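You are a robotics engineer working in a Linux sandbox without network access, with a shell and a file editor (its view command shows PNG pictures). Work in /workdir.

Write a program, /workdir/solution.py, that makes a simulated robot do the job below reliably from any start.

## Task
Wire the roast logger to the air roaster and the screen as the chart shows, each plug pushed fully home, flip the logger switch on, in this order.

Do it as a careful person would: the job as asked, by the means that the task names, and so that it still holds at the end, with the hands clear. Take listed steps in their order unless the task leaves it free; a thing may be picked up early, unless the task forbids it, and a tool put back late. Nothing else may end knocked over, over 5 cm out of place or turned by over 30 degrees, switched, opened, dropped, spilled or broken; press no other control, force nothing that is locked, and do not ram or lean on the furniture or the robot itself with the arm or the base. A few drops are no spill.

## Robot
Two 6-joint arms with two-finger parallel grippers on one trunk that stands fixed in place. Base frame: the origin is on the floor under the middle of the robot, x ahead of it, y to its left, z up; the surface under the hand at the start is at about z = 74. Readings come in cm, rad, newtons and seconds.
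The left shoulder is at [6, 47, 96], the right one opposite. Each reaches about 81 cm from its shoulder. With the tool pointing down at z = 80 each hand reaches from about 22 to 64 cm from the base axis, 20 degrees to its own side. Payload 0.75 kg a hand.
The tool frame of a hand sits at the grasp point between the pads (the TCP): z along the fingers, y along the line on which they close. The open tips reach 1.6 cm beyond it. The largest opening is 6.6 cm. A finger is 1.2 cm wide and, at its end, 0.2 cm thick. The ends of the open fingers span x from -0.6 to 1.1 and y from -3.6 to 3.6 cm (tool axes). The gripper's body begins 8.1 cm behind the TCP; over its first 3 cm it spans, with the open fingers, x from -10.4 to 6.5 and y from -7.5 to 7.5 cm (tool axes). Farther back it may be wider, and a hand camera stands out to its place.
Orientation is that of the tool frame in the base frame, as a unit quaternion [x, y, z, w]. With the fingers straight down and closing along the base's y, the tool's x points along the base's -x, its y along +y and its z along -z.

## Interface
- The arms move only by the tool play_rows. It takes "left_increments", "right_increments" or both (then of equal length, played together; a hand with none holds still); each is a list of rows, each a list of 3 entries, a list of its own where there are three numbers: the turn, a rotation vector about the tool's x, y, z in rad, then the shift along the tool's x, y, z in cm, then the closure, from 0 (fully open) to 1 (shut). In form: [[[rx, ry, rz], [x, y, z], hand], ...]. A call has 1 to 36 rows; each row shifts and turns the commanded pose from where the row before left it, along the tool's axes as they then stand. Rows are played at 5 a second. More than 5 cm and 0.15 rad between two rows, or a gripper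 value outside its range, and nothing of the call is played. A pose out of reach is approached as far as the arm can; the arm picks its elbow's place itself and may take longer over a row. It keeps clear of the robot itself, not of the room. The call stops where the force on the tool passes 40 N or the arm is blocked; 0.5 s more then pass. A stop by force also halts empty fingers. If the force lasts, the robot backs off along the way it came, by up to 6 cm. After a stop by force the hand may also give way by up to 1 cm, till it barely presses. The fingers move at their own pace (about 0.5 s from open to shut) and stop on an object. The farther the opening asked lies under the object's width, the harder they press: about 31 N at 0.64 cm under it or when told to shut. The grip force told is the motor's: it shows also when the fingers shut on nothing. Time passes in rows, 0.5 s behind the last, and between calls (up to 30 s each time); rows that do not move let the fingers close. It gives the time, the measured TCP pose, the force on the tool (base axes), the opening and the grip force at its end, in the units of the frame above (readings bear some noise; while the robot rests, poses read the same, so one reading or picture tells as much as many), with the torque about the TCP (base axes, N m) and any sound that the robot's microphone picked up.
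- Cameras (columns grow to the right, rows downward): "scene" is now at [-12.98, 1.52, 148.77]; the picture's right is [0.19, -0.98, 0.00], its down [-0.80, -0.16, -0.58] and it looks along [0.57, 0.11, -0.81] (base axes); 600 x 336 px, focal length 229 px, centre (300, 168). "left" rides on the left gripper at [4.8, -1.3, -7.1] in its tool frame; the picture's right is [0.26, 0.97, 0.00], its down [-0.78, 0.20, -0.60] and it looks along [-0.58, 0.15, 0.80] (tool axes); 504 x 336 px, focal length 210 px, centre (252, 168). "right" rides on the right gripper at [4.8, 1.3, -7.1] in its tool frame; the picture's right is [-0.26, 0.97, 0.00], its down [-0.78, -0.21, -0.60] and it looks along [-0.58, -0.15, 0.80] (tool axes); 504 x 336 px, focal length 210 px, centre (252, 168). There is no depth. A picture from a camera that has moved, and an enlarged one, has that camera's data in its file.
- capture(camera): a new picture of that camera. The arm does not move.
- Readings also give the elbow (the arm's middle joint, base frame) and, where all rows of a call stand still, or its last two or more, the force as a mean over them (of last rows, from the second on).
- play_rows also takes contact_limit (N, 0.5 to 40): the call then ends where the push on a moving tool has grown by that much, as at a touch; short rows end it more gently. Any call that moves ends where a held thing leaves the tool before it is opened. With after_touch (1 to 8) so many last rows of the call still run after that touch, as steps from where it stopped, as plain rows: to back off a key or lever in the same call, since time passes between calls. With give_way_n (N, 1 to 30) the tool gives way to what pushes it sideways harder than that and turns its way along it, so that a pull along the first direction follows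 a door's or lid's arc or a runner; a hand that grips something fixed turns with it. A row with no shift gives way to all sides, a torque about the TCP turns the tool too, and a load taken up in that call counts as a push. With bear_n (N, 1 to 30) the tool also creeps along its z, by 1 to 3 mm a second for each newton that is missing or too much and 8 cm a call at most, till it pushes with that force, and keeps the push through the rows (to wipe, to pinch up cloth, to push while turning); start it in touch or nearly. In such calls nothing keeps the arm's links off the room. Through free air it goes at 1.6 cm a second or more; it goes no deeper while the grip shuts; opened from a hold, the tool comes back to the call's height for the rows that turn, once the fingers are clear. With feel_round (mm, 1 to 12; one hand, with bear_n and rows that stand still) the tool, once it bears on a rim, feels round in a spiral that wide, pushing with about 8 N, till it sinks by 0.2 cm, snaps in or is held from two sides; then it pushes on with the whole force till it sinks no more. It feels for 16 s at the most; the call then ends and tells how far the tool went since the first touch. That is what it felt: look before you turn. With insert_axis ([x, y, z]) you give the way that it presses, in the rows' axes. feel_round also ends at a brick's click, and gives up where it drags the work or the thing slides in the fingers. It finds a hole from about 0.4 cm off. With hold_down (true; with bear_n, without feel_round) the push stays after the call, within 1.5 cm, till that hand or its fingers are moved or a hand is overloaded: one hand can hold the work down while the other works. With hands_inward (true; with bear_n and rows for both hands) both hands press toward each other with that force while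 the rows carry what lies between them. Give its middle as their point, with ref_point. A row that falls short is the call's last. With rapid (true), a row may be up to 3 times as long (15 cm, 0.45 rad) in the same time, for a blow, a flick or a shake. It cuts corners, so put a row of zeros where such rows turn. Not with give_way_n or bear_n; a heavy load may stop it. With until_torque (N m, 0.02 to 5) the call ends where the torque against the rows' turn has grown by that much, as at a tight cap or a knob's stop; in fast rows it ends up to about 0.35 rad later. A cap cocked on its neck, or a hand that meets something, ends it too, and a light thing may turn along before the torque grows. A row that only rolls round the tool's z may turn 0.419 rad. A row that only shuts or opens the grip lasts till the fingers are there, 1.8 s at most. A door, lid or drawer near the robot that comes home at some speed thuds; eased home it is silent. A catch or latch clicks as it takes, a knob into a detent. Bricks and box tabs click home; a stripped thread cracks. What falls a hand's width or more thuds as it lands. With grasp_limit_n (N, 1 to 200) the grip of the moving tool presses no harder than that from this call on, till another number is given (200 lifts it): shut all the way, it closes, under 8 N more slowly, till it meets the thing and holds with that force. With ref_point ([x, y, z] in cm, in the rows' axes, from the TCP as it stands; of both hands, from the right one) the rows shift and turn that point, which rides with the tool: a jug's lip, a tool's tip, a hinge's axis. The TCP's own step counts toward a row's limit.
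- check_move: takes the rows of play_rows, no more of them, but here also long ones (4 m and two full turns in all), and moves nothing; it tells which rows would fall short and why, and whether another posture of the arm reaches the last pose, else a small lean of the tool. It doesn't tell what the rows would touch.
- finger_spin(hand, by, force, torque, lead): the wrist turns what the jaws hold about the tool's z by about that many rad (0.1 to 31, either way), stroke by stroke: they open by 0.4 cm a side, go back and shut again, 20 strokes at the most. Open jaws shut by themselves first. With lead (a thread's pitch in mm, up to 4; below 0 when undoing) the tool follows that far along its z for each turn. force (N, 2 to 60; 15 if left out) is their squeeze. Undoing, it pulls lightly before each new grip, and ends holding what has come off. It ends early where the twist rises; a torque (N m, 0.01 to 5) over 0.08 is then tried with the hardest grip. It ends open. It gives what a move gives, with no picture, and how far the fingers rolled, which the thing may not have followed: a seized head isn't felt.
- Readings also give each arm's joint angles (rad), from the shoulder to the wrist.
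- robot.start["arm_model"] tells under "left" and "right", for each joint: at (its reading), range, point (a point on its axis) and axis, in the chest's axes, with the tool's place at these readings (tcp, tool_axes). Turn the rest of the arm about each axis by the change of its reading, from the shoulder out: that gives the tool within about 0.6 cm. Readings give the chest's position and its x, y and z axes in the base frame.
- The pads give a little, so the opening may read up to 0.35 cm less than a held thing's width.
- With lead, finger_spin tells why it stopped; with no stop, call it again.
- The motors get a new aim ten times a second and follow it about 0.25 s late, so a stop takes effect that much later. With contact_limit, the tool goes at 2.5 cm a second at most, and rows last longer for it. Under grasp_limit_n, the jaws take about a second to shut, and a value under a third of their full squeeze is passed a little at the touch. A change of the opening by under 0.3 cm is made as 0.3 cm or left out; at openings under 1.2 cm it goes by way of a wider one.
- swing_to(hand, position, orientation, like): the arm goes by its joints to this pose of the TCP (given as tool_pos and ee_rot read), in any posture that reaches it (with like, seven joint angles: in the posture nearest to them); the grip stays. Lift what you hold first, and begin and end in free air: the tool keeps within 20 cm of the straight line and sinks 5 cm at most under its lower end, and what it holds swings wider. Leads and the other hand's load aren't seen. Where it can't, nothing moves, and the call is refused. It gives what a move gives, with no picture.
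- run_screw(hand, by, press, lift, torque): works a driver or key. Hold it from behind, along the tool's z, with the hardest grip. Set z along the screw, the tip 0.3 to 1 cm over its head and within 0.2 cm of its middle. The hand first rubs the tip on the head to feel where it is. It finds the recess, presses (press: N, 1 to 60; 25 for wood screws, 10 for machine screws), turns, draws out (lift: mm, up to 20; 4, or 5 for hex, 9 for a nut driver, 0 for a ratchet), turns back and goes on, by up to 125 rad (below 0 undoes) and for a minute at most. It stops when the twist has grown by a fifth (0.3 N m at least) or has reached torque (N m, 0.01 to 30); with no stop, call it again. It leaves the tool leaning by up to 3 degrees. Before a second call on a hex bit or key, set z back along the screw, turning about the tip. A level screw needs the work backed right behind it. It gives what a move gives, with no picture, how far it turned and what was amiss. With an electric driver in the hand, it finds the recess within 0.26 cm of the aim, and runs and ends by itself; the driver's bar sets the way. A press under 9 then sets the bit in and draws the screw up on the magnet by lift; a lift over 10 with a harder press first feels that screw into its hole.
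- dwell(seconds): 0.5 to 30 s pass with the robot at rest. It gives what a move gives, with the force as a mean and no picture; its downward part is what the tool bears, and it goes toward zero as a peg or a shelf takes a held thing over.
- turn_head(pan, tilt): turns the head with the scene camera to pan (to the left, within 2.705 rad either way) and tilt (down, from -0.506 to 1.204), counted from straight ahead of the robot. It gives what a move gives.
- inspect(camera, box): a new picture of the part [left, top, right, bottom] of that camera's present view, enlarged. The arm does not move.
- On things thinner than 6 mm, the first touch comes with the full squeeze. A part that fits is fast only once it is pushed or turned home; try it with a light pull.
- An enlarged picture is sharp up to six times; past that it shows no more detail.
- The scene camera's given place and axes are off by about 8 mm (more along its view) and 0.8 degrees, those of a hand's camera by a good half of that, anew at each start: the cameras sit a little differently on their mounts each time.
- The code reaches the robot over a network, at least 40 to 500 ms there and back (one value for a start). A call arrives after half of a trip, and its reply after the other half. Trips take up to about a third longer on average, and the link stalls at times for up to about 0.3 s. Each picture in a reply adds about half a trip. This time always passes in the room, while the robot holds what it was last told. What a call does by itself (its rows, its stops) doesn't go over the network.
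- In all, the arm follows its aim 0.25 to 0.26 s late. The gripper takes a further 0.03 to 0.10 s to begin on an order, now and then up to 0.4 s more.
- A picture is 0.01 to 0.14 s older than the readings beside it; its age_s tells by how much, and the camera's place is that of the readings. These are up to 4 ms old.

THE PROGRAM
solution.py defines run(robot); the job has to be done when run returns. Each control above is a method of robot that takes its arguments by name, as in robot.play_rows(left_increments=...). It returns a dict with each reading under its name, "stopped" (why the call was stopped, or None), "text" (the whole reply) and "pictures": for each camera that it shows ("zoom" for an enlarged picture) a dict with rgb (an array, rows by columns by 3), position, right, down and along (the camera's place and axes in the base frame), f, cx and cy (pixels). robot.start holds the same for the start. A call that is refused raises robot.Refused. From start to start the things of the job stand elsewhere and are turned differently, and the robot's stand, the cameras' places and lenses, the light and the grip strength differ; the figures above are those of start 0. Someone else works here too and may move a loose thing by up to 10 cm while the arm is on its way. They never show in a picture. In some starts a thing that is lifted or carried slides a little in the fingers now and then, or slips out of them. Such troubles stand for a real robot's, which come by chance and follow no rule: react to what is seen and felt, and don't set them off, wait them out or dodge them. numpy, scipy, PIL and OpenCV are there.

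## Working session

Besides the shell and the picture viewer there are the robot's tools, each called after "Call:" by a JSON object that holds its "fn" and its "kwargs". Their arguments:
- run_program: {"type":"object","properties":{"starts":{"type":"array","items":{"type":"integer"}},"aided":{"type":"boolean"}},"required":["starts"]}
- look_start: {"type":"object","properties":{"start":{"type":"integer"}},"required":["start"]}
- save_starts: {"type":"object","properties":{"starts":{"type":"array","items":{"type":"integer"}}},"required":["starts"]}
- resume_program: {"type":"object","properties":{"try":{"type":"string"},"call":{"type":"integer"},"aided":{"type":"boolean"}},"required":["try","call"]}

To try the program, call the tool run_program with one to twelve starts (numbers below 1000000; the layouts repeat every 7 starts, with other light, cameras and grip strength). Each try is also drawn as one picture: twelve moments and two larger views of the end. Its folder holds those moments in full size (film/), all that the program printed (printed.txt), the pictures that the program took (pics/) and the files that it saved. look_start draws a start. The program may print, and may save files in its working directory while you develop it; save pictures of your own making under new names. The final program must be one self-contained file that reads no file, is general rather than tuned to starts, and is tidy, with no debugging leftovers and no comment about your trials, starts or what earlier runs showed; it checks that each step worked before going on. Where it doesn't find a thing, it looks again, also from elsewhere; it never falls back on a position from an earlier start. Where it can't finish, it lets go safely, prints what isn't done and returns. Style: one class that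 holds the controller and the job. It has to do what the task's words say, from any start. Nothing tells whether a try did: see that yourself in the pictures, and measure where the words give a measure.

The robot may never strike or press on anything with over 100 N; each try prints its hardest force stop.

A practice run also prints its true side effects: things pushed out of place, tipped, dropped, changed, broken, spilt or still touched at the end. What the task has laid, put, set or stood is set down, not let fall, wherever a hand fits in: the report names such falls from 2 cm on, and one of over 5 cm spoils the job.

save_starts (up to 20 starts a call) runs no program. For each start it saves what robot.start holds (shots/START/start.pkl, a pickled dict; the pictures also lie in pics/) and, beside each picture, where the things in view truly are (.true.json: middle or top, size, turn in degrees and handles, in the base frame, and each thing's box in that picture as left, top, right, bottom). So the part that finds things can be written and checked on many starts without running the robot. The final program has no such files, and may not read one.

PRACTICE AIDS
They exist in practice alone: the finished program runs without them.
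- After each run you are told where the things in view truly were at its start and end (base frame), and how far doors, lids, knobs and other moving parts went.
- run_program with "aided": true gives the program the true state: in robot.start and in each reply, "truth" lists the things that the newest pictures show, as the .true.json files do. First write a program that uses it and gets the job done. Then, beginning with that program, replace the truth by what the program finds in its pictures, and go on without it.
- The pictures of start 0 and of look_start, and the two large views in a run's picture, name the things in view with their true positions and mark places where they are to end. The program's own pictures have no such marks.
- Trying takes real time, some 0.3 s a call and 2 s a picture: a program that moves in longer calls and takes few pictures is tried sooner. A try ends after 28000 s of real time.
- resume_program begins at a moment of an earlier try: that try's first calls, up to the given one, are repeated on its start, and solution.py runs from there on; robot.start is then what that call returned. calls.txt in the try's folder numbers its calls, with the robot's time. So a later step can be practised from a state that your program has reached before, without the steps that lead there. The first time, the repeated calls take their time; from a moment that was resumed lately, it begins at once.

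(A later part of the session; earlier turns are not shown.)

```bash
cd /workdir && cat src/c_survey.py
```

```text
    # ------------------------------------------------------------------------------ the devices

    def find_device_edges(self, view):
        """The lines along which large things meet the table on the robot's side."""
        near, left, scale = 24.0, 52.0, 4
        plan = straighten(view, view.rgb, (near, left, self.table), (0, -1, 0), (1, 0, 0), (2 * left, 46), scale)
        _, saturation, value = hsv(plan)
        wood = np.median(saturation[:20 * scale]), np.median(value[:20 * scale])
        edges = []
        for dark, mask in ((False, (saturation < 0.6 * wood[0]) & (value > 0.7 * wood[1])),
                           (True, value < 0.5 * wood[1])):
            for blob in blobs(opened(mask, 3 * scale), 50 * scale ** 2):
                columns = np.nonzero(blob.mask.any(axis=0))[0]
                rows = blob.mask[:, columns].argmax(axis=0)
                on_line = max((np.abs(rows - slope * columns - offset) < 0.5 * scale
                               for slope in np.arange(-0.4, 0.41, 0.04)
                               for offset in np.percentile(rows - slope * columns, [10])), key=np.sum)
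                if on_line.sum() < 7 * scale or not 0 < np.median(rows[on_line]) < 40 * scale:
                    continue
                slope, offset = np.polyfit(columns[on_line], rows[on_line], 1)
                first, last = columns[np.abs(rows - slope * columns - offset) < 2.5 * scale][[0, -1]]
                middle = (first + last) / 2
                position = near + (slope * middle + offset) / scale, left - middle / scale, self.table + SOCKET_HEIGHT
                edges.append(Record(pose=level(position, np.arctan(slope)), width=(last - first) / scale, dark=dark))
        return edges

    def read_front(self, edge):
        """Find the sockets and labels on a front; None if it has no sockets."""
        view = self.look("scene", place(edge.pose, (0, 0, 2)), 6)
        grey, scale = whiteness(view.rgb), 20
        half = edge.width / 2 + 3
        image = front_picture(view, grey, edge.pose, half, 2.5, (2 * half, 5), scale)
        kinds = list(HOLES)
        scores = np.array([similarity(image, blur(socket_template(HOLES[kind], edge.dark, (3.2, 1.8), scale), 1.0))
                           for kind in kinds])
        scores[:, cv2.dilate(image, disc(scale))[18:-17, 32:-31] - cv2.erode(image, disc(scale))[18:-17, 32:-31] < 30] = 0
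        best, found = scores.max(axis=0), []
        while best.max() > 0.55:
            row, column = np.unravel_index(best.argmax(), best.shape)
            kind = scores[:, row, column].argmax()
            u, v, _ = peak(np.where(np.abs(np.arange(best.shape[1]) - column) < 5, scores[kind], 0))
            if not found or abs(1.6 - v / scale - found[0][2]) < 0.6:
                found.append((kinds[kind], half - 1.6 - u / scale, 1.6 - v / scale))
            best[:, max(0, column - 3 * scale):column + 3 * scale] = 0
        if not found:
            return None
        found.sort(key=lambda socket: -socket[1])
        pixels = project(view, place(edge.pose, [(0, y, z) for _, y, z in found]))
        lefts = SOCKET_PITCH * ((len(found) - 1) / 2 - np.arange(len(found)))
        if np.abs(np.diff([y for _, y, _ in found]) + SOCKET_PITCH).max(initial=0) > 0.5:
            return None
        return Record(view=view, dark=edge.dark, kinds=[kind for kind, _, _ in found], lefts=lefts,
                      pixels=pixels, foot=self.trace_foot(view, edge))

    def trace_foot(self, view, edge):
        """Two pixels, left and right, on the line where a front meets the wood."""
        line = [(0, y, -SOCKET_HEIGHT) for y in np.linspace(0.33, -0.33, 25) * edge.width]
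        warmth = view.rgb[..., 0].astype(np.float32) - view.rgb[..., 2]
        pixels, _ = find_edges(warmth, project(view, place(edge.pose, line)), np.tile([0.0, 1.0], (25, 1)), 14, 0)
        slope, offset = theilslopes(pixels[:, 1], pixels[:, 0], method="joint")[:2]
        return np.array([(u, slope * u + offset) for u in pixels[[0, -1], 0]])

    def fit_scene_camera(self, fronts, free_fronts):
        """Correct the head camera by the sockets it sees; free fronts are moved to suit it instead."""
        head = fronts[0].view.given

        def error(x):
            return head @ pose(x[:3], x[3:6]) @ inverse(head)

        def placed(x, k):
            return level(np.r_[x[6 + 3 * k:8 + 3 * k], self.table + SOCKET_HEIGHT], x[8 + 3 * k])

        def residual(x):
            misses = [np.diff(x[8::3]) / 0.005]
            for k, front in enumerate(fronts):
                front.view.camera = error(x) @ front.view.given
                sockets = project(front.view, place(placed(x, k), np.outer(front.lefts, (0, 1, 0))))
                left, right = (place(inverse(placed(x, k)), on_plane(front.view, pixel, level((0, 0, self.table))))
                               for pixel in front.foot)
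                misses += [(sockets - front.pixels).ravel() / 0.25, [(left[0] - right[0]) / 0.07]]
            return np.concatenate(misses)

        mean = np.r_[np.zeros(6), np.ravel([np.r_[front.pose[:2, 3], yaw_of(front.pose)] for front in fronts])]
        spread = np.r_[0.8, 0.8, 1.3, [0.014] * 3, ([10, 10, 0.5] if free_fronts else [0.1, 0.1, 0.005]) * len(fronts)]
        x, _ = fuse(mean, np.diag(spread ** 2), residual)
        self.scene_error = error(x)
        for k, front in enumerate(fronts):
            front.view.camera = self.scene_error @ front.view.given
            if free_fronts:
                front.pose = placed(x, k)

    def learn_front(self, front):
        """Make the sockets of a front, and the marks by which a hand camera will know it."""
        front.marks, grey = [], whiteness(front.view.rgb)
        for kind, left, pixel in zip(front.kinds, front.lefts, front.pixels):
            for offset, radius in HOLES[kind]:
                size = (1.0, 1.0) if radius else (1.9, 1.6)
                template = blur(socket_template([(0, radius)], front.dark, size, FRONT_SCALE), 1.0)
                front.marks.append(Record(y=left + offset, z=0.0, template=template, label=False))
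            upright = front.pose @ pose(turn=(0, np.pi / 2, 0))
            here = level(on_plane(front.view, pixel, upright), yaw_of(front.pose))
            label = front_picture(front.view, grey, here, 2.6, LABEL_RISE + 0.8, (5.2, 1.6))
            ink = np.clip((label - np.median(label)) * (1 if front.dark else -1), 0, None)
            ink[:, :8] = ink[:, -8:] = 0
            columns = np.nonzero(ink.max(axis=0) > 0.5 * ink.max())[0]
            cuts = np.linspace(columns[0], columns[-1], 1 + max(1, round(np.ptp(columns) / 50))).astype(int)
            for first, last in zip(cuts[:-1] - 6, cuts[1:] + 7):
                front.marks.append(Record(y=left + 2.6 - (first + last) / 2 / FRONT_SCALE, z=LABEL_RISE,
                                          template=label[:, first:last].copy(), label=True))
            self.sockets.append(Record(front=front, kind=kind, left=left, word=word_shape(ink),
                                       colour=None, done=False, tries=0))

    def find_devices(self):
        for pan, tilt in ((0, 0.78), (0.1, 0.7), (-0.1, 0.88)):
            self.now = self.robot.turn_head(pan=pan, tilt=tilt)
            fronts = [self.read_front(edge) for edge in self.find_device_edges(self.look("scene"))]
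            fronts = [front for front in fronts if front]
            if sorted(kind for front in fronts for kind in front.kinds) == sorted(2 * list(LEADS.values())):
                break
        else:
            raise Trouble("the ten sockets were not found")
        row = level((0, 0, self.table + SOCKET_HEIGHT))
        for front in fronts:
            front.pose = level(np.mean([on_plane(front.view, pixel, row) for pixel in front.pixels], axis=0))
        self.fit_scene_camera(fronts, True)
        self.fronts = fronts
        known = len(self.belief)
        shared = np.kron(np.ones((len(fronts),) * 2), np.diag([2.0, 1.5, 0.014, 0.02]) ** 2)
        self.doubt = np.pad(self.doubt, (0, 4 * len(fronts)))
        self.doubt[known:, known:] = shared + np.diag(np.tile([0.6, 0.4, 0.008, 0.02], len(fronts)) ** 2)
        for front in fronts:
            front.first = len(self.belief)
            self.belief = np.r_[self.belief, front.pose[:2, 3], yaw_of(front.pose), 0]
            self.learn_front(front)

    def front_pose(self, front, belief=None):
        belief = self.belief if belief is None else belief
        x, y, yaw = belief[front.first:front.first + 3]
        return level((x, y, belief[24] + SOCKET_HEIGHT), yaw)

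    def socket_pose(self, socket):
        return self.front_pose(socket.front) @ pose((0, socket.left, 0))

    # ------------------------------------------------------------------------------ the chart

    @staticmethod
    def find_chart_lines(rgb):
        """Both ends of each coloured line on the chart, by colour; empty if they are not all seen."""
        _, saturation, value = hsv(rgb)
        paper = blur((saturation < 0.3) & (value > 130), 5)
        found = []
        for colour, hue in HUES.items():
            tint = (np.abs((hsv(rgb)[0] - hue + 90) % 180 - 90) < (7 if hue < 40 else 25)) & (value > 70)
            for blob in blobs(tint & (saturation > (0.4 if hue < 40 else 0.2)), 30):
                left, _, width, height = blob.box
                if width > max(20, 2.5 * height) and paper[blob.mask].mean() > 0.3:
                    rows, columns = np.nonzero(blob.mask)
                    line = np.polyfit(columns, rows, 1)
                    ends = np.array([[u, np.polyval(line, u)] for u in (left, left + width - 1)])
                    found.append((colour, ends))
        for _, ends in found:
            length = np.linalg.norm(ends[1] - ends[0])
            lines = {colour: other for colour, other in found
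                     if (np.abs(other - ends) < (0.3 * length, 1.5 * length)).all()}
            if len(lines) == len(HUES):
                return lines
        return {}

    def read_chart_rows(self, view):
        """The two words that the chart joins by each lead; empty if it cannot be read."""
        lines = self.find_chart_lines(view.rgb)
        if not lines:
            return {}
        order = sorted(lines, key=lambda colour: lines[colour][:, 1].mean())
        heights = np.array([lines[colour][:, 1].mean() for colour in order])
        steps = np.r_[0, np.cumsum(np.round(np.diff(heights) / np.diff(heights).min()))]
        corners = np.array([[(u, 150 + 70 * step) for u in (220, 470)] for step in steps], np.float32)
        warp, _ = cv2.findHomography(np.concatenate([lines[colour] for colour in order]), corners.reshape(-1, 2))
        sheet = cv2.warpPerspective(view.rgb.max(axis=2), warp, (690, 560), flags=cv2.INTER_CUBIC)
        ink = np.clip(cv2.dilate(blur(sheet, 2), disc(41)) - sheet, 0, None)
        rows = {colour: int(150 + 70 * step) for colour, step in zip(order, steps)}
        free = [150 + 70 * step for step in range(-1, 5) if step not in steps]
        rows["black"] = max(free, key=lambda row: np.percentile(ink[row - 5:row + 6, 250:440].max(axis=0), 10))
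        bold = cv2.morphologyEx(ink, cv2.MORPH_OPEN, np.ones((4, 4))) > 0.4 * np.percentile(ink, 99)
        ink = ink * cv2.dilate(bold.astype(np.uint8), disc(7))
        return {colour: [word_shape(ink[row - 8:row + 24, left:left + 172]) for left in (35, 483)]
                for colour, row in rows.items()}

    def read_chart(self):
        """Give each socket the colour of the lead that the chart shows in it."""
        depth = np.mean([front.pose[0, 3] for front in self.fronts]) + 25
        for left, zoom in ((0, 2.2), (35, 2.2), (-35, 2.2), (0, 3.5), (20, 3.5), (-20, 3.5)):
            view = self.look("scene", (depth, left, self.table + 18), zoom)
            lines = self.find_chart_lines(view.rgb)
            if not lines:
                continue
            ends = np.concatenate(list(lines.values()))
            middle = on_plane(view, (ends.min(axis=0) + ends.max(axis=0)) / 2, pose((depth, 0, 0), (0, np.pi / 2, 0)))
            rows = self.read_chart_rows(self.look("scene", middle, min(6, zoom * 145 / np.ptp(ends[:, 0]))))
            words = [(colour, word) for colour, pair in rows.items() for word in pair]
            if not words:
                continue
            likeness = np.array([[word_likeness(word, socket.word) if socket.kind == LEADS[colour] else -9
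                                  for socket in self.sockets] for colour, word in words])
            picked = linear_sum_assignment(-likeness)
            self.note("chart", likeness=likeness, words=words)
            if likeness[picked].min() > 0.4:
                for i, j in zip(*picked):
                    self.sockets[j].colour = words[i][0]
                return
        raise Trouble("the chart could not be read")

    # ------------------------------------------------------------------------------ calibration

    def calibrate_mount(self, hand):
        """Learn how the camera sits on the hand from the outline of the open fingers."""
        views = []
        for y in (30, 22):
            self.travel(hand, pointing((33, y * SIDE[hand], self.table + 16)))
            views.append(self.look(hand, place(self.tool(hand), (0, 0, 0.6)), 1.7))
        view = views[-1]
        bright = np.max([straighten(other, other.rgb.max(axis=2), *self.pixel_plane(view, other))
                         for other in views], axis=0).astype(np.float32)
        outlines = [finger_outline(side, view.opening) for side in (-1, 1)]
        active = 12 * HANDS.index(hand) + np.arange(6, 12)

        def seen(belief, outline):
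            return project(view, outline, self.camera_in_tool(hand, belief))

        light = np.clip((bright - 65) / 25, -1, 1)
        reach, tips = int(view.f / 6), []
        for outline in outlines:
            corners = seen(self.belief, outline)
            drawing = np.ones(bright.shape, np.float32)
            cv2.fillPoly(drawing, [np.round(corners).astype(np.int32)], -1)
            u, v = np.round(corners[2]).astype(int)
            template = drawing[v - 20:v + 50, u - 35:u + 35]
            area = np.pad(light, reach)[v - 20:v + 50 + 2 * reach, u - 35:u + 35 + 2 * reach]
            tips.append(corners[2] + peak(similarity(area, template))[:2] - reach)
        belief, _ = fuse(self.belief, self.doubt,
                         lambda x: (seen(x, [outline[2] for outline in outlines]) - tips).ravel(), active)

        def samples(belief):
            points, normals = [], []
            for side, outline in zip((-1, 1), outlines):
                corners = seen(belief, outline)
                for k, count in ((0, 12), (1, 5), (3, 10)):
                    along = corners[k + 1] - corners[k]
                    points += [corners[k] + t * along for t in np.linspace(0.15, 0.85, count)]
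                    normals += [side * np.array([along[1], -along[0]]) / np.linalg.norm(along)] * count
            return np.array(points), np.array(normals)

        for reach in (10, 6, 3, 2):
            points, normals = samples(belief)
            edges, found = find_edges(bright, points, normals, reach, 4)

            def residual(x):
                return ((samples(x)[0] - edges) * normals).sum(axis=1)[found] / 0.8

            belief, doubt = fuse(self.belief, self.doubt, residual, active)
        self.note("mount", hand=hand, good=(np.abs(residual(belief)) < 1).sum(), errors=self.errors(hand, belief))
        if (np.abs(residual(belief)) < 1).sum() < 0.7 * len(points):
            return False
        self.belief, self.doubt = belief, doubt
        return True

    @staticmethod
    def pixel_plane(view, other):
        """Arguments by which straighten() lays another enlargement by the same camera over a view."""
        corner = place(other.camera, np.append(-0.5 - view.centre, view.f))
        return corner, other.camera[:3, 0], other.camera[:3, 1], view.rgb.shape[1::-1], 1

    def mark_points(self, front, marks, belief):
        rise = belief[front.first + 3]
        return np.array([(0, mark.y, mark.z + rise * mark.label) for mark in marks])

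    def search_front(self, view, front, wide):
        """Where the front seems to be in a hand camera's picture, found from all its marks together."""
        scale, start = (8, self.front_pose(front)) if wide else (20, self.front_pose(front))
        reach = 5.5 if wide else 1.0
        half = front.lefts[0] + 3
        sign = 1 if front.dark else -1

        def ink(image):
            size = disc(0.8 * scale)
            raised = cv2.morphologyEx(sign * image, cv2.MORPH_TOPHAT, size)
            return blur(raised, 0.15 * scale if wide else 0.08 * scale)

        template = ink(front_picture(front.view, whiteness(front.view.rgb), front.pose, half, 3.1, (2 * half, 4.2), scale))
        grey = blur(whiteness(view.rgb), max(0.5, 0.4 * view.f / 18 / scale))
        free = 1 - cv2.dilate(view.hidden, disc(9)).astype(np.float32)
        free[[0, -1]] = free[:, [0, -1]] = 0
        pivot = on_plane(view, np.array(view.rgb.shape[1::-1]) / 2, start @ pose(turn=(0, np.pi / 2, 0)))
        ray = (pivot - view.camera[:3, 3]) / np.linalg.norm(pivot - view.camera[:3, 3])
        guesses = product(np.arange(-6, 6.1, 1.0), np.radians([-6, -3, 0, 3, 6]), np.radians([-5, 0, 5]))
        best = (-np.inf, start)
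        for depth, roll, yaw in guesses if wide else [(0, 0, 0)]:
            guess = pose(pivot + depth * ray, (roll, 0, yaw)) @ pose(-pivot) @ start
            window = guess, half + reach, 3.1 + reach, (2 * (half + reach), 4.2 + 2 * reach), scale
            shown = front_picture(view, free, *window)
            seen = ink(front_picture(view, grey, *window)) * shown
            match = cv2.matchTemplate(seen, template, cv2.TM_CCORR)
            power = (cv2.matchTemplate(seen ** 2, np.ones_like(template), cv2.TM_CCORR) + 10 * scale ** 2)
            share = cv2.matchTemplate(shown, template ** 2, cv2.TM_CCORR) + 0.15 * (template ** 2).sum()
            u, v, score = peak(match / np.sqrt(power * share))
            if score > best[0]:
                best = score, guess @ pose((0, reach - u / scale, reach - v / scale))
        return best[1]

    def match_marks(self, view, front, guess, reach):
        """The marks that are found near where a guess of the front's pose puts them, and their pixels."""
        distance = np.linalg.norm(view.camera[:3, 3] - guess[:3, 3])
        grey = blur(whiteness(view.rgb), max(0.4, 0.3 * view.f / min(distance, 16) / FRONT_SCALE))
        limit = np.array(view.rgb.shape[1::-1]) - 1
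        margin = int(reach * FRONT_SCALE)
        marks, pixels = [], []
        for mark in front.marks:
            height, width = np.array(mark.template.shape) / FRONT_SCALE
            rim = [(0, mark.y + a * width * 0.4, mark.z + b * height * 0.4) for a in (-1, 0, 1) for b in (-1, 0, 1)]
            rim = np.round(project(view, place(guess, rim))).astype(int)
            if (rim < 0).any() or (rim > limit).any() or view.hidden[rim[:, 1], rim[:, 0]].any():
                continue
            edge = margin / FRONT_SCALE
            area = front_picture(view, grey, guess, mark.y + width / 2 + edge, mark.z + height / 2 + edge,
                                 (width + 2 * edge, height + 2 * edge))
            u, v, score = peak(similarity(area, mark.template))
            if score > 0.6:
                marks.append(mark)
                pixels.append(project(view, place(guess, (0, mark.y + edge - u / FRONT_SCALE,
                                                          mark.z + edge - v / FRONT_SCALE))))
        return marks, np.array(pixels)

    def register(self, view, front, wide=False, learn=True, least=3):
        """Set a hand camera's true pose by the marks on a front, and learn from it; tell if it worked."""
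        known = len(self.belief)
        play = np.array([0.0008, 0.0008, 0.0008, 0.002, 0.002, 0.002]) * (1 if learn else 4)
        mean, cov = np.r_[self.belief, np.zeros(6)], np.pad(self.doubt, (0, 6))
        cov[known:, known:] = np.diag(play ** 2)
        active = np.r_[12 * HANDS.index(view.name) + np.arange(12), 24, front.first + np.arange(4), known + np.arange(6)]
        start, guess = view.camera, self.search_front(view, front, wide)
        for reach in (0.45, 0.3, 0.15) if wide else (0.25, 0.12):
            marks, pixels = self.match_marks(view, front, guess, reach)
            if len(marks) < least:
                view.camera = start
                return False
            distance = np.linalg.norm(place(guess, self.mark_points(front, marks, mean)) - view.camera[:3, 3], axis=1)
            spread = np.array([0.03 if mark.label else 0.012 for mark in marks]) * view.f / distance

            def residual(x):
                points = place(self.front_pose(front, x), self.mark_points(front, marks, x))
                seen = project(view, points, self.true_camera(view, x, x[known:]))
                return ((seen - pixels) / spread[:, None]).ravel()

            x, after = fuse(mean, cov, residual, active)
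            view.camera = self.true_camera(view, x, x[known:])
            guess = self.front_pose(front, x)
        good = (np.abs(residual(x)).reshape(-1, 2).max(axis=1) < 2.5).sum()
        surprise = (x - mean) @ np.linalg.solve(cov, x - mean)
        self.note("register", view=view, pixels=pixels, good=good, surprise=surprise, play=x[known:] / play)
        if good < max(least, 0.7 * len(marks)) or surprise > 45:
            view.camera = start
            return False
        if learn:
            self.belief, self.doubt = x[:known], after[:known, :known]
        else:
            view.camera = self.front_pose(front) @ inverse(guess) @ view.camera
        return True

    def calibrate_arm(self, hand):
        """Learn an arm's joint errors and the places of the fronts from views of the sockets."""
        if not (self.calibrate_mount(hand) or self.calibrate_mount(hand)):
            raise Trouble(f"the {hand} camera does not show the fingers")
        near = [socket for socket in self.sockets
                if self.ease(hand, self.socket_pose(socket) @ pointing((-4, 0, 1), 0, LEAN)) > 0]
        rich = max(self.fronts, key=lambda front: sum(socket.front is front for socket in near))
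        middle = np.mean([socket.left for socket in near if socket.front is rich])
        for back, left in ((13, 0), (11, 3), (15, -3), (10, 0)):
            spot = self.front_pose(rich) @ pose((0, middle + left, 0))
            self.travel(hand, spot @ pointing((-back, 0, 6), 0, LEAN))
            if self.register(self.look(hand, place(spot, (0, 0, 1)), 1.6), rich, wide=True, least=7):
                break
        else:
            raise Trouble(f"the {hand} camera does not show the sockets")
        stances = [((-7, 0, 7), 0.0, 0.2), ((-8, 2, 2.5), -0.3, 0.5), ((-8, -2, 3.5), 0.3, 0.42)]
        for front in sorted(self.fronts, key=lambda front: front is not rich):
            lefts = [socket.left for socket in near if socket.front is front]
            seen = 0
            for k, left in enumerate(np.linspace(lefts[0], lefts[-1], 3) if lefts else []):
                spot = self.front_pose(front) @ pose((0, left, 0))
                for position, yaw, lean in stances[k:] + stances[:k]:
                    if self.ease(hand, spot @ pointing(position, yaw, lean)) > 0:
                        break
                self.travel(hand, spot @ pointing(position, yaw, lean))
                view = self.look(hand, place(spot, (0, 0, 1)), 2.2)
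                seen += self.register(view, front) or self.register(view, front, wide=True)
            if lefts and not seen:
                raise Trouble(f"the {hand} camera does not show all the sockets")
        self.park(hand)

    def survey(self):
        for hand in HANDS:
            self.park(hand)
        self.find_devices()
        self.read_chart()
        for hand in HANDS:
            self.calibrate_arm(hand)
        for front in self.fronts:
            front.pose = self.front_pose(front)
        self.fit_scene_camera(self.fronts, False)
```

```bash
cd /workdir && cat src/d_plugs.py src/y_note.py dev.py replay.py x_ins.py
```

```text
    # ------------------------------------------------------------------------------ the plugs

    def outline_edges(self, view, colour, plug, reach, gloss):
        """Points of a plug's outline that are in sight, their normals in the picture, the edges found
        within reach of them and whether each was found."""
        shape = PLUGS[LEADS[colour]]
        eye = place(inverse(plug), view.camera[:3, 3])
        points, along, outward, sleeve = plug_outline(shape, eye, gloss)
        pixels, ahead, outside = (project(view, place(plug, points + step)) for step in (0, 0.05 * along, 0.05 * outward))
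        normals = (ahead - pixels)[:, ::-1] * (1, -1)
        normals *= np.sign(((pixels - outside) * normals).sum(axis=1, keepdims=True))
        normals /= np.linalg.norm(normals, axis=1, keepdims=True)
        body, _, cord = (project(view, place(plug, part)) for part in plug_parts(shape))
        covered = np.where(sleeve, covers(body, pixels), covers(cord, pixels))
        free = ~covered & (ndimage.map_coordinates(view.hidden, pixels.T[::-1], order=0, cval=1) == 0)
        edges, found = np.zeros_like(pixels), np.zeros(len(pixels), bool)
        for part, shade in ((~sleeve, colour), (sleeve, "black")):
            edges[part], found[part] = find_edges(tint(view.rgb, shade), pixels[part], normals[part],
                                                  max(1.5, reach * view.f / np.linalg.norm(eye)), 0.03)
        return points[free], normals[free], centre_edges(view.rgb, edges, normals)[free], found[free]

    def fit_plug(self, view, colour, guess, spread, reaches):
        """A plug's pose fitted to its outline, with the share of the outline that agrees.

        The spread tells how far the guess may be off, along and about the axes of the body's middle."""
        middle = pose((-PLUGS[LEADS[colour]].body[0] / 2, 0, 0))
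        blurred = max(0.4, 0.015 * view.f / np.linalg.norm(guess[:3, 3] - view.camera[:3, 3]))

        def moved(x):
            return guess @ middle @ pose(x[:3], x[3:]) @ inverse(middle)

        def fit(gloss):
            x = np.zeros(6)
            for reach in reaches:
                points, normals, edges, found = self.outline_edges(view, colour, moved(x), reach, gloss)
                if found.sum() < 6:
                    return Record(colour=colour, pose=guess, share=0.0)

                def residual(x):
                    misses = ((project(view, place(moved(x), points)) - edges) * normals).sum(axis=1)
                    return misses[found] / (blurred * max(1, reach / 0.15))

                x, _ = fuse(np.zeros(6), np.diag(np.square(spread) / 4), residual)
            return Record(colour=colour, pose=moved(x), share=(np.abs(residual(x)) < 2).sum() / len(points))

        return max(map(fit, PLUGS[LEADS[colour]].gloss), key=lambda plug: plug.share)

    def match_plug(self, view, colour, masks, spot):
        """The best pose near a spot for a plug that lies flat, by masks of its colour and of black."""
        shape, scale, half, reach = PLUGS[LEADS[colour]], 8, 4.5, 1.25
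        corner = spot - (half + reach, half + reach, 0)
        own, black = (straighten(view, mask, corner, (1, 0, 0), (0, 1, 0), [2 * (half + reach)] * 2, scale,
                                 cv2.BORDER_CONSTANT) for mask in masks)
        eye, best = view.camera[:3, 3] - spot, (-1.0, None)
        for yaw in np.radians(np.arange(0, 360, 10)):
            plug = level((0, 0, 0), yaw) @ pose((shape.body[0] / 2, 0, 0))
            body, sleeve, cord = areas = np.zeros((3, int(2 * half * scale), int(2 * half * scale)), np.uint8)
            for area, part in zip(areas, plug_parts(shape)):
                rays = place(plug, part) - eye
                paint_hull(area, ((eye - rays * eye[2] / rays[:, 2:])[:, :2] + half) * scale - 0.5)
            body = cv2.erode(body, disc(3))
            ring = cv2.dilate(body, disc(scale + 2)) > (cv2.dilate(body, disc(3)) | cord)
            sleeve, body = sleeve > body, body > sleeve
            u, v, score = peak(np.pad(
                cv2.matchTemplate(own, np.float32(body / body.sum() - ring / ring.sum()), cv2.TM_CCORR)
                + cv2.matchTemplate(black, np.float32(0.3 * sleeve / (sleeve.sum() + 1)), cv2.TM_CCORR), 1, "edge"))
            if score > best[0]:
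                best = score, shifted(plug, spot + ((u - 1) / scale - reach, (v - 1) / scale - reach, 0))
        return best

    def find_plugs(self, view, colour, middle, size):
        """The plugs of a colour that lie on the table within a rectangle."""
        shape, scale = PLUGS[LEADS[colour]], 8
        masks = [np.float32(has_colour(view.rgb, shade) > view.hidden) for shade in (colour, "black")]
        corner = np.r_[np.asarray(middle[:2]) - np.array(size) / 2, self.table + shape.body[2] / 2]
        plan = straighten(view, masks[0], corner, (1, 0, 0), (0, 1, 0), size, scale, cv2.BORDER_CONSTANT)
        plan[:, max(0, int((self.row_of_fronts - 0.7 - corner[0]) * scale)):] = 0
        bulk, plugs = blur(opened(blur(plan, 0.15 * scale) > 0.5, 0.9 * scale), 0.6 * scale), []
        for _ in range(8):
            row, column = np.unravel_index(bulk.argmax(), bulk.shape)
            if bulk[row, column] < 0.5:
                break
            cv2.circle(bulk, (int(column), int(row)), 2 * scale, 0, -1)
            score, guess = self.match_plug(view, colour, masks, corner + (column / scale, row / scale, 0))
            if score > 0.65:
                plug = self.fit_plug(view, colour, guess, (0.4, 0.4, 0.2, 0.03, 0.03, 0.2), (0.35, 0.2, 0.1))
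                plug.score = score + plug.share
                plugs.append(plug)
        return distinct([plug for plug in plugs if plug.score > 1.4])

    @property
    def row_of_fronts(self):
        return min(self.belief[front.first] for front in self.fronts)

    def survey_plugs(self, colours):
        """The loose plugs of these colours, as the head camera shows them."""
        for hand in HANDS:
            self.park(hand)
        plugs = []
        for y in (34, 0, -34):
            view = self.look("scene", (self.row_of_fronts - 15, y, self.table), 3.5)
            for colour in colours:
                plugs += self.find_plugs(view, colour, (self.row_of_fronts - 16, y), (32, 42))
        return distinct(plugs)

    def note(self, *args, **kwargs):
        pass


# ---- development harness
import pickle, time, traceback
class Recorder:
    def __init__(s, robot):
        s._r = robot; s.start = robot.start; s.Refused = robot.Refused
        s.f = open('rec.pkl', 'wb'); pickle.dump(robot.start, s.f); s.n = 0
    def __getattr__(s, name):
        def call(**kw):
            try: r = getattr(s._r, name)(**kw)
            except s._r.Refused as e:
                pickle.dump((name, kw, str(e)), s.f); s.f.flush(); raise
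            s.n += 1
            q = dict(r)
            if q.get('pictures'):
                q['pictures'] = {k: dict(p, rgb=cv2.imencode('.png', np.ascontiguousarray(p['rgb']))[1]) for k, p in q['pictures'].items()}
            pickle.dump((name, kw, q), s.f); s.f.flush()
            return r
        return call
class Dev(Wiring):
    logf = None; quiet = False
    def log(s, *a):
        if s.logf is None: s.logf = open('log.txt', 'w')
        print('[%d %.0fs]' % (s.robot.n, s.now['time_s']), *a, file=s.logf, flush=True)
    def note(s, tag, **kw):
        with np.printoptions(precision=3, suppress=True, linewidth=250):
            s.log(tag, ' '.join('%s=%s' % (k, round(v, 3) if isinstance(v, float) else v) for k, v in kw.items()
                  if isinstance(v, (int, float, str, np.integer, np.floating, bool, np.bool_)) or (isinstance(v, np.ndarray) and v.ndim == 1)))
        s.hook(tag, kw)
    def hook(s, tag, kw): pass
import pickle, cv2, numpy as np, sys
sys.path.insert(0,'/workdir')
np.set_printoptions(precision=3,suppress=True,linewidth=220)
class Done(BaseException): pass
def calls(d):
    f=open(d+'/rec.pkl','rb'); start=pickle.load(f); out=[]
    while True:
        try: out.append(pickle.load(f))
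        except (EOFError,pickle.UnpicklingError): return start,out
def decode(r):
    r=dict(r)
    if r.get('pictures'): r['pictures']={k:dict(p,rgb=cv2.imdecode(p['rgb'],1)) for k,p in r['pictures'].items()}
    return r
class Replay:
    class Refused(Exception): pass
    def __init__(s,d,stop=None): s.start,s.c=calls(d); s.n=0; s.i=0; s.stop=stop
    def __getattr__(s,name):
        def call(**kw):
            if s.i>=len(s.c) or s.n==s.stop or s.c[s.i][0]!=name: raise Done((s.i,name,s.c[s.i][0] if s.i<len(s.c) else None))
            r=s.c[s.i][2]; s.i+=1
            if isinstance(r,str): raise s.Refused(r)
            s.n+=1; return decode(r)
        return call
class X(Dev):
    def grip(s, colour):
        sh = PLUGS[LEADS[colour]]
        return pointing((-sh.body[0] / 2 - 0.1, 0, 1.77 + 0.12 - sh.body[2] / 2), 0, LEAN)
    def state(s, tag, hand):
        s.note(tag, tool=s.tool(hand)[:3, 3], lag=s.aim[hand][:3, 3] - s.read_pose(hand)[:3, 3], F=np.array(s.now[hand + '_force']), T=np.array(s.now[hand + '_torque']),
               w=s.now[hand + '_width'], stop=str(s.now['stopped']))
    def pick(s, hand, plug):
        sh = PLUGS[LEADS[plug.colour]]; G = s.grip(plug.colour)
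        s.closure[hand] = 1 - (sh.body[1] + 1.0) / 6.6
        flat = lambda p: level(np.r_[p.pose[:2, 3], s.table + sh.body[2] / 2], yaw_of(p.pose))
        g = flat(plug) @ G
        s.travel(hand, g @ pose((0, 0, -13)), g @ pose((0, 0, -7)))
        for back in (3, 1.0):
            v = s.look(hand, middle_of(plug), 2 if back == 3 else 3); s.pics.append(v)
            if back == 3: plug = min(s.find_plugs(v, plug.colour, middle_of(plug), (14, 14)), key=lambda p: np.linalg.norm(middle_of(p) - middle_of(plug)))
            else: plug = s.fit_plug(v, plug.colour, plug.pose, (0.4, 0.4, 0.2, 0.03, 0.03, 0.2), (0.3, 0.15, 0.08))
            s.note('plug', p=plug.pose[:3, 3], yaw=yaw_of(plug.pose), share=plug.share)
            g = level(plug.pose[:3, 3], yaw_of(plug.pose)) @ G
            s.nudge(hand, g @ pose((0, 0, -back)) @ inverse(s.tool(hand))); s.state('down', hand)
        s.nudge(hand, g @ inverse(s.tool(hand))); s.state('down', hand)
        s.note('miss', d=(inverse(g) @ s.tool(hand))[:3, 3], r=turn_of(inverse(g) @ s.tool(hand)))
        s.pics.append(s.look(hand, middle_of(plug), 3))
        s.set_opening(hand, 0); s.state('shut', hand)
        s.held = inverse(s.tool(hand)) @ plug.pose; s.colour = plug.colour
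        s.pics.append(s.look(hand, middle_of(plug), 3))
        s.travel(hand, shifted(s.tool(hand), (-2, 0, 7))); s.state('lift', hand)
        s.measure(hand)
    def measure(s, hand, v=None):
        v = v or s.look(hand, place(s.tool(hand) @ s.held, (-1.5, 0, 0)), 3)
        T = v.camera @ inverse(s.camera_in_tool(hand))
        p = s.fit_plug(v, s.colour, T @ s.held, (0.3, 0.15, 0.2, 0.04, 0.15, 0.06), (0.2, 0.1, 0.06))
        d = s.grip(s.colour) @ inverse(T) @ p.pose
        s.note('held', d=d[:3, 3], r=turn_of(d), share=p.share); v.plug = p; s.pics.append(v)
        if p.share > 0.6: s.held = inverse(T) @ p.pose
    def insert(s, hand, so):
        sh = PLUGS[so.kind]; S = s.socket_pose(so)
        at = lambda gap, up=0: S @ pose((-sh.nose[0] - gap, 0, up))
        s.travel(hand, at(7, 3.5) @ inverse(s.held), at(6, 0.5) @ inverse(s.held), at(4) @ inverse(s.held))
        for gap in (2.5, 1.5, 0.8, 0.3, None):
            v = s.look(hand, place(S, (0, 0, 0)), 2)
            for part in plug_parts(sh) + (box_corners(0, sh.nose),): paint_hull(v.hidden, project(v, place(s.tool(hand) @ s.held, part)))
            c0 = v.camera; ok = s.register(v, so.front, learn=False, least=1); s.pics.append(v)
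            fix = v.camera @ inverse(c0)
            s.measure(hand)
            P = fix @ c0 @ inverse(s.camera_in_tool(hand)) @ s.held
            s.note('rel', ok=ok, tip=place(inverse(S) @ P, (sh.nose[0], 0, 0)), r=turn_of(inverse(S) @ P), fix=place(fix, S[:3, 3]) - S[:3, 3])
            if gap is None: break
            s.nudge(hand, at(gap) @ inverse(P), 0.5); s.state('step', hand)
            if gap == 1.5: free = s.load(hand)
        s.nudge(hand, at(-0.4) @ inverse(P), 0.2); s.state('push', hand)
        ax = S[:3, 0]; arm = (s.tool(hand)[:3, :3] @ s.held[:3, 3]) / 100
        for k, f in enumerate((5, 8, 11, 14, 17, 20, 23, 26, 26, 0, 0)):
            s.bear(hand, np.r_[f * ax, np.cross(arm, f * ax)] + (free if f else 0)); s.state('push %d' % f, hand)
            s.note('gap', tip=place(inverse(S) @ fix @ s.tool(hand) @ s.held, (0, 0, 0)), text=s.now['text'][s.now['text'].find('head pan') + 30:][:200].replace('\n', '|'))
            if k in (3, 8): s.pics.append(s.look(hand, place(S, (-1, 0, 0)), 3))
        s.set_opening(hand, sh.body[1] + 0.9); s.state('open', hand)
        s.nudge(hand, pose((-1.5, 0, 6))); s.pics.append(s.look(hand, place(S, (-1, 0, 0)), 3))
        s.note('truth', t=str([t for t in s.now['truth'] if t['name'].startswith(s.colour + ' plug')]))
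def run(robot):
    w = X(Recorder(robot)); w.pics = []
    try:
        w.survey()
        for hand, colour, pickleft, k in (('left', 'red', 1, 0), ('right', 'blue', 1, 0), ('left', 'red', 1, 1)):
            plugs = sorted(w.survey_plugs([colour]), key=lambda p: -p.pose[1, 3])
            so = sorted([x for x in w.sockets if x.colour == colour], key=lambda x: -w.socket_pose(x)[1, 3])[k]
            if colour == 'black': hand = 'right'; so = None
            w.pick(hand, plugs[0])
            if so: w.insert(hand, so)
    except Exception: print(traceback.format_exc()[-700:])
    pickle.dump(([vars(v) for v in w.pics], w.belief), open('views.pkl', 'wb'))
```

```bash
cd /workdir && cat mont.py t2.py; ls shots shots/0 shots/0/* runs/013_start16; cat runs/013_start16/log.txt | cut -c1-220 | tail -75
```

```text
import sys, numpy as np
from PIL import Image
def montage(ims, cols, out, scale=1):
    ims=[Image.open(i).convert('RGB') if isinstance(i,str) else Image.fromarray(i) for i in ims]
    if scale!=1: ims=[i.resize((int(i.width*scale),int(i.height*scale)),Image.LANCZOS) for i in ims]
    w=max(i.width for i in ims);h=max(i.height for i in ims)
    rows=(len(ims)+cols-1)//cols
    M=Image.new('RGB',(w*cols,h*rows))
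    for k,i in enumerate(ims): M.paste(i,((k%cols)*w,(k//cols)*h))
    M.save(out)
if __name__=='__main__':
    montage(sys.argv[4:],int(sys.argv[2]),sys.argv[1],float(sys.argv[3]))
import pickle, numpy as np, cv2, sys
from job import *
from mont import montage
vs,b=pickle.load(open(sys.argv[1]+'/views.pkl','rb'))
ims=[]
for i,v in enumerate(vs):
    v=Record(**v); im=np.clip((v.rgb/255.)**0.75*265,0,255).astype(np.uint8)
    if hasattr(v,'plug'):
        p=v.plug; sh=PLUGS[LEADS[p.colour]]; pts=plug_outline(sh,place(inverse(p.pose),v.camera[:3,3]),0.05)[0]
        for q in project(v,place(p.pose,pts)): cv2.circle(im,tuple(np.round(q).astype(int)),1,(255,0,255),-1)
    cs,_=cv2.findContours(v.hidden,cv2.RETR_LIST,cv2.CHAIN_APPROX_NONE); cv2.drawContours(im,cs,-1,(0,200,255),1)
    cv2.putText(im,str(i),(5,25),0,0.8,(255,0,255),2); ims.append(im)
print(len(ims))
montage([ims[int(i)] for i in sys.argv[2].split(',')],4,'v/a.png',0.95)
shots/0/start.pkl

runs/013_start16:
calls.txt
film
film.png
log.txt
pics
printed.txt
rec.pkl
solution.py
views.pkl

shots:
0
1
10
11
12
13
2
3
4
5
6
7
8
9

shots/0:
pics
start.pkl

shots/0/pics:
000_left.json
000_left.png
000_left.true.json
000_right.json
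000_right.png
000_right.true.json
000_scene.json
000_scene.png
000_scene.true.json
[126 215s] push 8 tool=[ 51.556 -13.616  79.438] lag=[ 2.024 -1.738  0.568] F=[-8.7 -1.   0.6] T=[-0.01  0.26 -0.06] w=1.48 stop=None
[126 215s] gap tip=[-1.057  0.084  0.067] text=
[127 217s] push 11 tool=[ 51.874 -13.665  79.417] lag=[ 2.807 -2.029  1.299] F=[-15.3  -3.7   0. ] T=[-0.22  0.29 -0.04] w=1.48 stop=None
[127 217s] gap tip=[-0.732  0.045  0.054] text=
[128 220s] push 14 tool=[ 51.981 -13.666  79.435] lag=[ 3.434 -2.741  1.422] F=[-17.4   0.1   3.8] T=[-0.3   0.36 -0.12] w=1.48 stop=None
[128 220s] gap tip=[-0.625  0.045  0.072] text=
[130 223s] push 17 tool=[ 51.993 -13.657  79.446] lag=[ 3.742 -1.745  2.491] F=[-23.6  -8.   -2.4] T=[ 0.09  0.39 -0.1 ] w=1.48 stop=None
[130 223s] gap tip=[-0.615  0.055  0.08 ] text=
[131 226s] push 20 tool=[ 52.021 -13.647  79.445] lag=[ 4.791 -4.113  1.843] F=[-23.3   0.3   3.3] T=[-0.31  0.53 -0.12] w=1.48 stop=None
[131 226s] gap tip=[-0.587  0.055  0.079] text=
[132 228s] push 23 tool=[ 52.025 -13.626  79.435] lag=[ 5.061 -3.123  2.843] F=[-28.5  -7.   -0.5] T=[-0.34  0.48 -0.16] w=1.48 stop=None
[132 228s] gap tip=[-0.584  0.08   0.069] text=
[133 231s] push 26 tool=[ 52.479 -13.705  79.532] lag=[ 5.787 -5.372  2.457] F=[-31.6  -4.7  -0.8] T=[0.21 0.28 0.25] w=1.48 stop=None
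[133 231s] gap tip=[-0.116  0.024  0.182] text=|heard: snap
[134 233s] push 26 tool=[ 52.49  -13.706  79.522] lag=[ 5.541 -4.955  2.253] F=[-33.4  -5.8   3.1] T=[0.25 0.25 0.11] w=1.48 stop=None
[134 233s] gap tip=[-0.105  0.024  0.172] text=
[136 240s] push 0 tool=[ 52.435 -13.685  79.548] lag=[-1.697  2.076 -0.051] F=[ 6.9 -3.5 -1. ] T=[ 0.08 -0.12 -0.07] w=1.48 stop=None
[136 240s] gap tip=[-0.146  0.045  0.215] text=
[137 243s] push 0 tool=[ 52.472 -13.696  79.535] lag=[ 1.154 -1.562  0.131] F=[-4.1  1.3  2.7] T=[-0.01 -0.06  0.02] w=1.48 stop=None
[137 243s] gap tip=[-0.117  0.035  0.192] text=
[138 246s] open tool=[ 52.354 -13.717  79.516] lag=[ 1.274 -1.542  0.151] F=[-4.  -2.3  0. ] T=[ 0.08 -0.11 -0.02] w=2.48 stop=None
[140 249s] truth t=[{'name': 'blue plug', 'centre': [52.6, -13.5, 78.2], 'size': [1.6, 1.4, 5.3], 'yaw': -89.0, 'tilt': 90, 'foot_top_z': [77.5, 78.9]}, {'name': 'blue plug', 'centre': [44.9, -32.5, 74.7], 'size': [1.6, 
[146 261s] plug p=[50.445 15.347 74.829] yaw=0.072 share=0.97
[147 264s] down tool=[47.549 14.995 78.765] lag=[ 0.449  0.259 -0.149] F=[-5.1  5.1  3.1] T=[ 0.09  0.1  -0.03] w=3.38 stop=None
[148 264s] plug p=[50.547 15.377 74.649] yaw=0.072 share=1.0
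[149 267s] down tool=[48.553 15.146 76.863] lag=[ 0.372  0.335 -0.197] F=[-5.4  4.5  3.3] T=[ 0.07  0.07 -0.03] w=3.38 stop=None
[150 269s] down tool=[49.047 15.203 75.865] lag=[ 0.21   0.387 -0.162] F=[-5.7  4.9  1.3] T=[-0.01 -0.03  0.03] w=3.38 stop=None
[150 269s] miss d=[-0.13  -0.065  0.095] r=[ 0.    -0.002 -0.004]
[152 272s] shut tool=[49.084 15.165 75.875] lag=[ 0.17   0.427 -0.172] F=[-4.3  2.4  2.5] T=[0.09 0.07 0.14] w=2.38 stop=None
[154 275s] lift tool=[47.226 15.227 82.097] lag=[-0.137 -0.05   0.768] F=[ 6.6 -6.4 -4.1] T=[-0.09 -0.05  0.05] w=2.38 stop=None
[155 275s] held d=[-0.08  -0.024 -0.042] r=[ 0.003 -0.005 -0.011] share=0.952
[157 278s] register good=3 surprise=0.003 play=[-0.023  0.024  0.015  0.02  -0.012  0.009]
[158 278s] held d=[-0.088 -0.026 -0.005] r=[ 0.004 -0.017 -0.01 ] share=0.976
[158 278s] rel ok=True tip=[-3.971 -0.214  0.049] r=[ 0.004 -0.004  0.009] fix=[-0.     0.003 -0.008]
[159 283s] step tool=[48.531  1.252 79.365] lag=[ 0.143  0.316 -0.067] F=[-6.4  6.8  2. ] T=[0.01 0.02 0.02] w=2.38 stop=None
[160 283s] register good=3 surprise=0.039 play=[ 0.1    0.09   0.011  0.048 -0.11  -0.071]
[161 283s] held d=[-0.05  -0.008 -0.023] r=[ 0.005 -0.027 -0.01 ] share=0.927
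[161 283s] rel ok=True tip=[-2.649 -0.069 -0.029] r=[-0.    -0.012 -0.01 ] fix=[-0.016 -0.035 -0.019]
[162 287s] step tool=[49.616  1.397 79.407] lag=[ 0.225  0.198 -0.046] F=[-9.5 12.   1.3] T=[-0.03 -0.09  0.04] w=2.38 stop=None
[163 287s] register good=3 surprise=0.02 play=[-0.043  0.021 -0.026 -0.035 -0.116 -0.032]
[164 287s] held d=[-0.086 -0.028 -0.004] r=[ 0.005 -0.018 -0.01 ] share=0.976
[164 287s] rel ok=True tip=[-1.586  0.059 -0.009] r=[-0.003  0.008  0.001] fix=[ 0.022 -0.011  0.007]
[165 291s] step tool=[50.315  1.266 79.419] lag=[ 0.301  0.265 -0.075] F=[-10.6  11.6   1. ] T=[-0.13 -0.06  0.05] w=2.38 stop=None
[166 291s] register good=1 surprise=0.015 play=[ 0.076 -0.01  -0.029  0.033 -0.079 -0.018]
[167 291s] held d=[-0.107 -0.032  0.002] r=[ 0.006 -0.011 -0.008] share=1.0
[167 291s] rel ok=True tip=[-0.946 -0.079  0.053] r=[-0.001  0.01   0.005] fix=[-0.006 -0.03   0.007]
[168 294s] step tool=[50.945  1.377 79.363] lag=[ 0.307  0.245 -0.104] F=[-10.2  11.9   0.9] T=[-0.09  0.03  0.06] w=2.38 stop=None
[169 294s] register good=1 surprise=0.044 play=[ 0.133 -0.011 -0.046  0.063 -0.133 -0.026]
[170 294s] held d=[-0.111 -0.034  0.004] r=[ 0.003 -0.012 -0.009] share=1.0
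[170 294s] rel ok=True tip=[-0.286  0.033  0.016] r=[-0.004  0.002  0.002] fix=[-0.013 -0.052  0.01 ]
[171 299s] push tool=[51.21   1.234 79.38 ] lag=[ 0.729  0.354 -0.149] F=[-16.5  17.    5.6] T=[-0.06 -0.15  0.25] w=2.38 stop=None
[172 301s] push 5 tool=[51.49   1.297 79.501] lag=[1.925 1.794 0.267] F=[-13.8   9.5  -0.4] T=[0.03 0.01 0.01] w=2.38 stop=None
[172 301s] gap tip=[-1.266 -0.048  0.201] text=
[173 304s] push 8 tool=[51.749  1.323 79.462] lag=[2.186 2.136 0.308] F=[-5.3 -1.   0.5] T=[-0.01  0.25  0.09] w=2.38 stop=None
[173 304s] gap tip=[-1.002 -0.028  0.169] text=
[174 306s] push 11 tool=[52.112  1.28  79.423] lag=[3.417 2.225 1.829] F=[-12.3   2.2  -0.2] T=[0.27 0.12 0.08] w=2.38 stop=None
[174 306s] gap tip=[-0.635 -0.083  0.136] text=
[175 308s] push 14 tool=[52.202  1.271 79.406] lag=[4.324 2.268 2.748] F=[-23.6  12.7  -1.7] T=[ 0.19  0.08 -0.01] w=2.38 stop=None
[175 308s] gap tip=[-0.542 -0.094  0.123] text=
[177 312s] push 17 tool=[52.587  1.275 79.386] lag=[5.154 4.015 2.213] F=[-17.    1.8   0. ] T=[ 0.12  0.43 -0.11] w=2.38 stop=None
[177 312s] gap tip=[-0.144 -0.101  0.118] text=|heard: snap
[178 314s] push 20 tool=[52.576  1.319 79.458] lag=[0. 0. 0.] F=[-4.4  6.   2.8] T=[ 0.03 -0.1   0.02] w=2.38 stop=stopped in row 5 (left hand): the force on the tool passed its limit at 40 N (the readings are from after
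[178 314s] gap tip=[-0.158 -0.053  0.187] text=|stops so far: 1, the hardest at 40 N|stopped in row 5 (left hand): the force on the tool passed its limit at 40 N (the readings are from after the stop); the commanded pose
[179 319s] push 23 tool=[52.593  1.359 79.464] lag=[0. 0. 0.] F=[-4.   5.5  1. ] T=[ 0.13  0.05 -0.02] w=2.38 stop=stopped in row 22 (left hand): the arm was blocked; the commanded pose is now the measured one
[179 319s] gap tip=[-0.14  -0.047  0.197] text=|stops so far: 2, the hardest at 40 N|stopped in row 22 (left hand): the arm was blocked; the commanded pose is now the measured one
[180 324s] push 26 tool=[52.604  1.387 79.453] lag=[0. 0. 0.] F=[-3.9  3.6  1.2] T=[0.15 0.06 0.09] w=2.38 stop=stopped in row 22 (left hand): the arm was blocked; the commanded pose is now the measured one
[180 324s] gap tip=[-0.127 -0.049  0.192] text=|stops so far: 3, the hardest at 40 N|stopped in row 22 (left hand): the arm was blocked; the commanded pose is now the measured one
[181 330s] push 26 tool=[52.614  1.411 79.442] lag=[0. 0. 0.] F=[-2.9  2.3  0.7] T=[0.19 0.07 0.12] w=2.38 stop=stopped in row 22 (left hand): the arm was blocked; the commanded pose is now the measured one
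[181 330s] gap tip=[-0.115 -0.055  0.185] text=|stops so far: 4, the hardest at 40 N|stopped in row 22 (left hand): the arm was blocked; the commanded pose is now the measured one
[183 332s] push 0 tool=[52.615  1.418 79.443] lag=[-0.265  0.081 -0.26 ] F=[ 7.4 -8.9  1.3] T=[0.3  0.14 0.07] w=2.38 stop=None
[183 332s] gap tip=[-0.112 -0.049  0.189] text=|stops so far: 4, the hardest at 40 N
[184 335s] push 0 tool=[52.6    1.412 79.472] lag=[-0.411 -1.215  0.889] F=[-10.6  15.9  -5.3] T=[0.21 0.04 0.03] w=2.38 stop=None
[184 335s] gap tip=[-0.132 -0.046  0.211] text=|stops so far: 4, the hardest at 40 N
[185 336s] open tool=[52.461  0.957 79.705] lag=[-0.281 -0.765  0.659] F=[-4.1  7.2 -1.3] T=[ 0.03  0.06 -0.07] w=3.42 stop=None
[187 340s] truth t=[{'name': 'red plug', 'centre': [52.5, 24.0, 78.2], 'size': [2.5, 1.3, 5.9], 'yaw': -91.0, 'tilt': 90, 'foot_top_z': [77.5, 78.9]}, {'name': 'red plug', 'centre': [52.5, 1.5, 78.2], 'size': [2.5, 1.3, 
```

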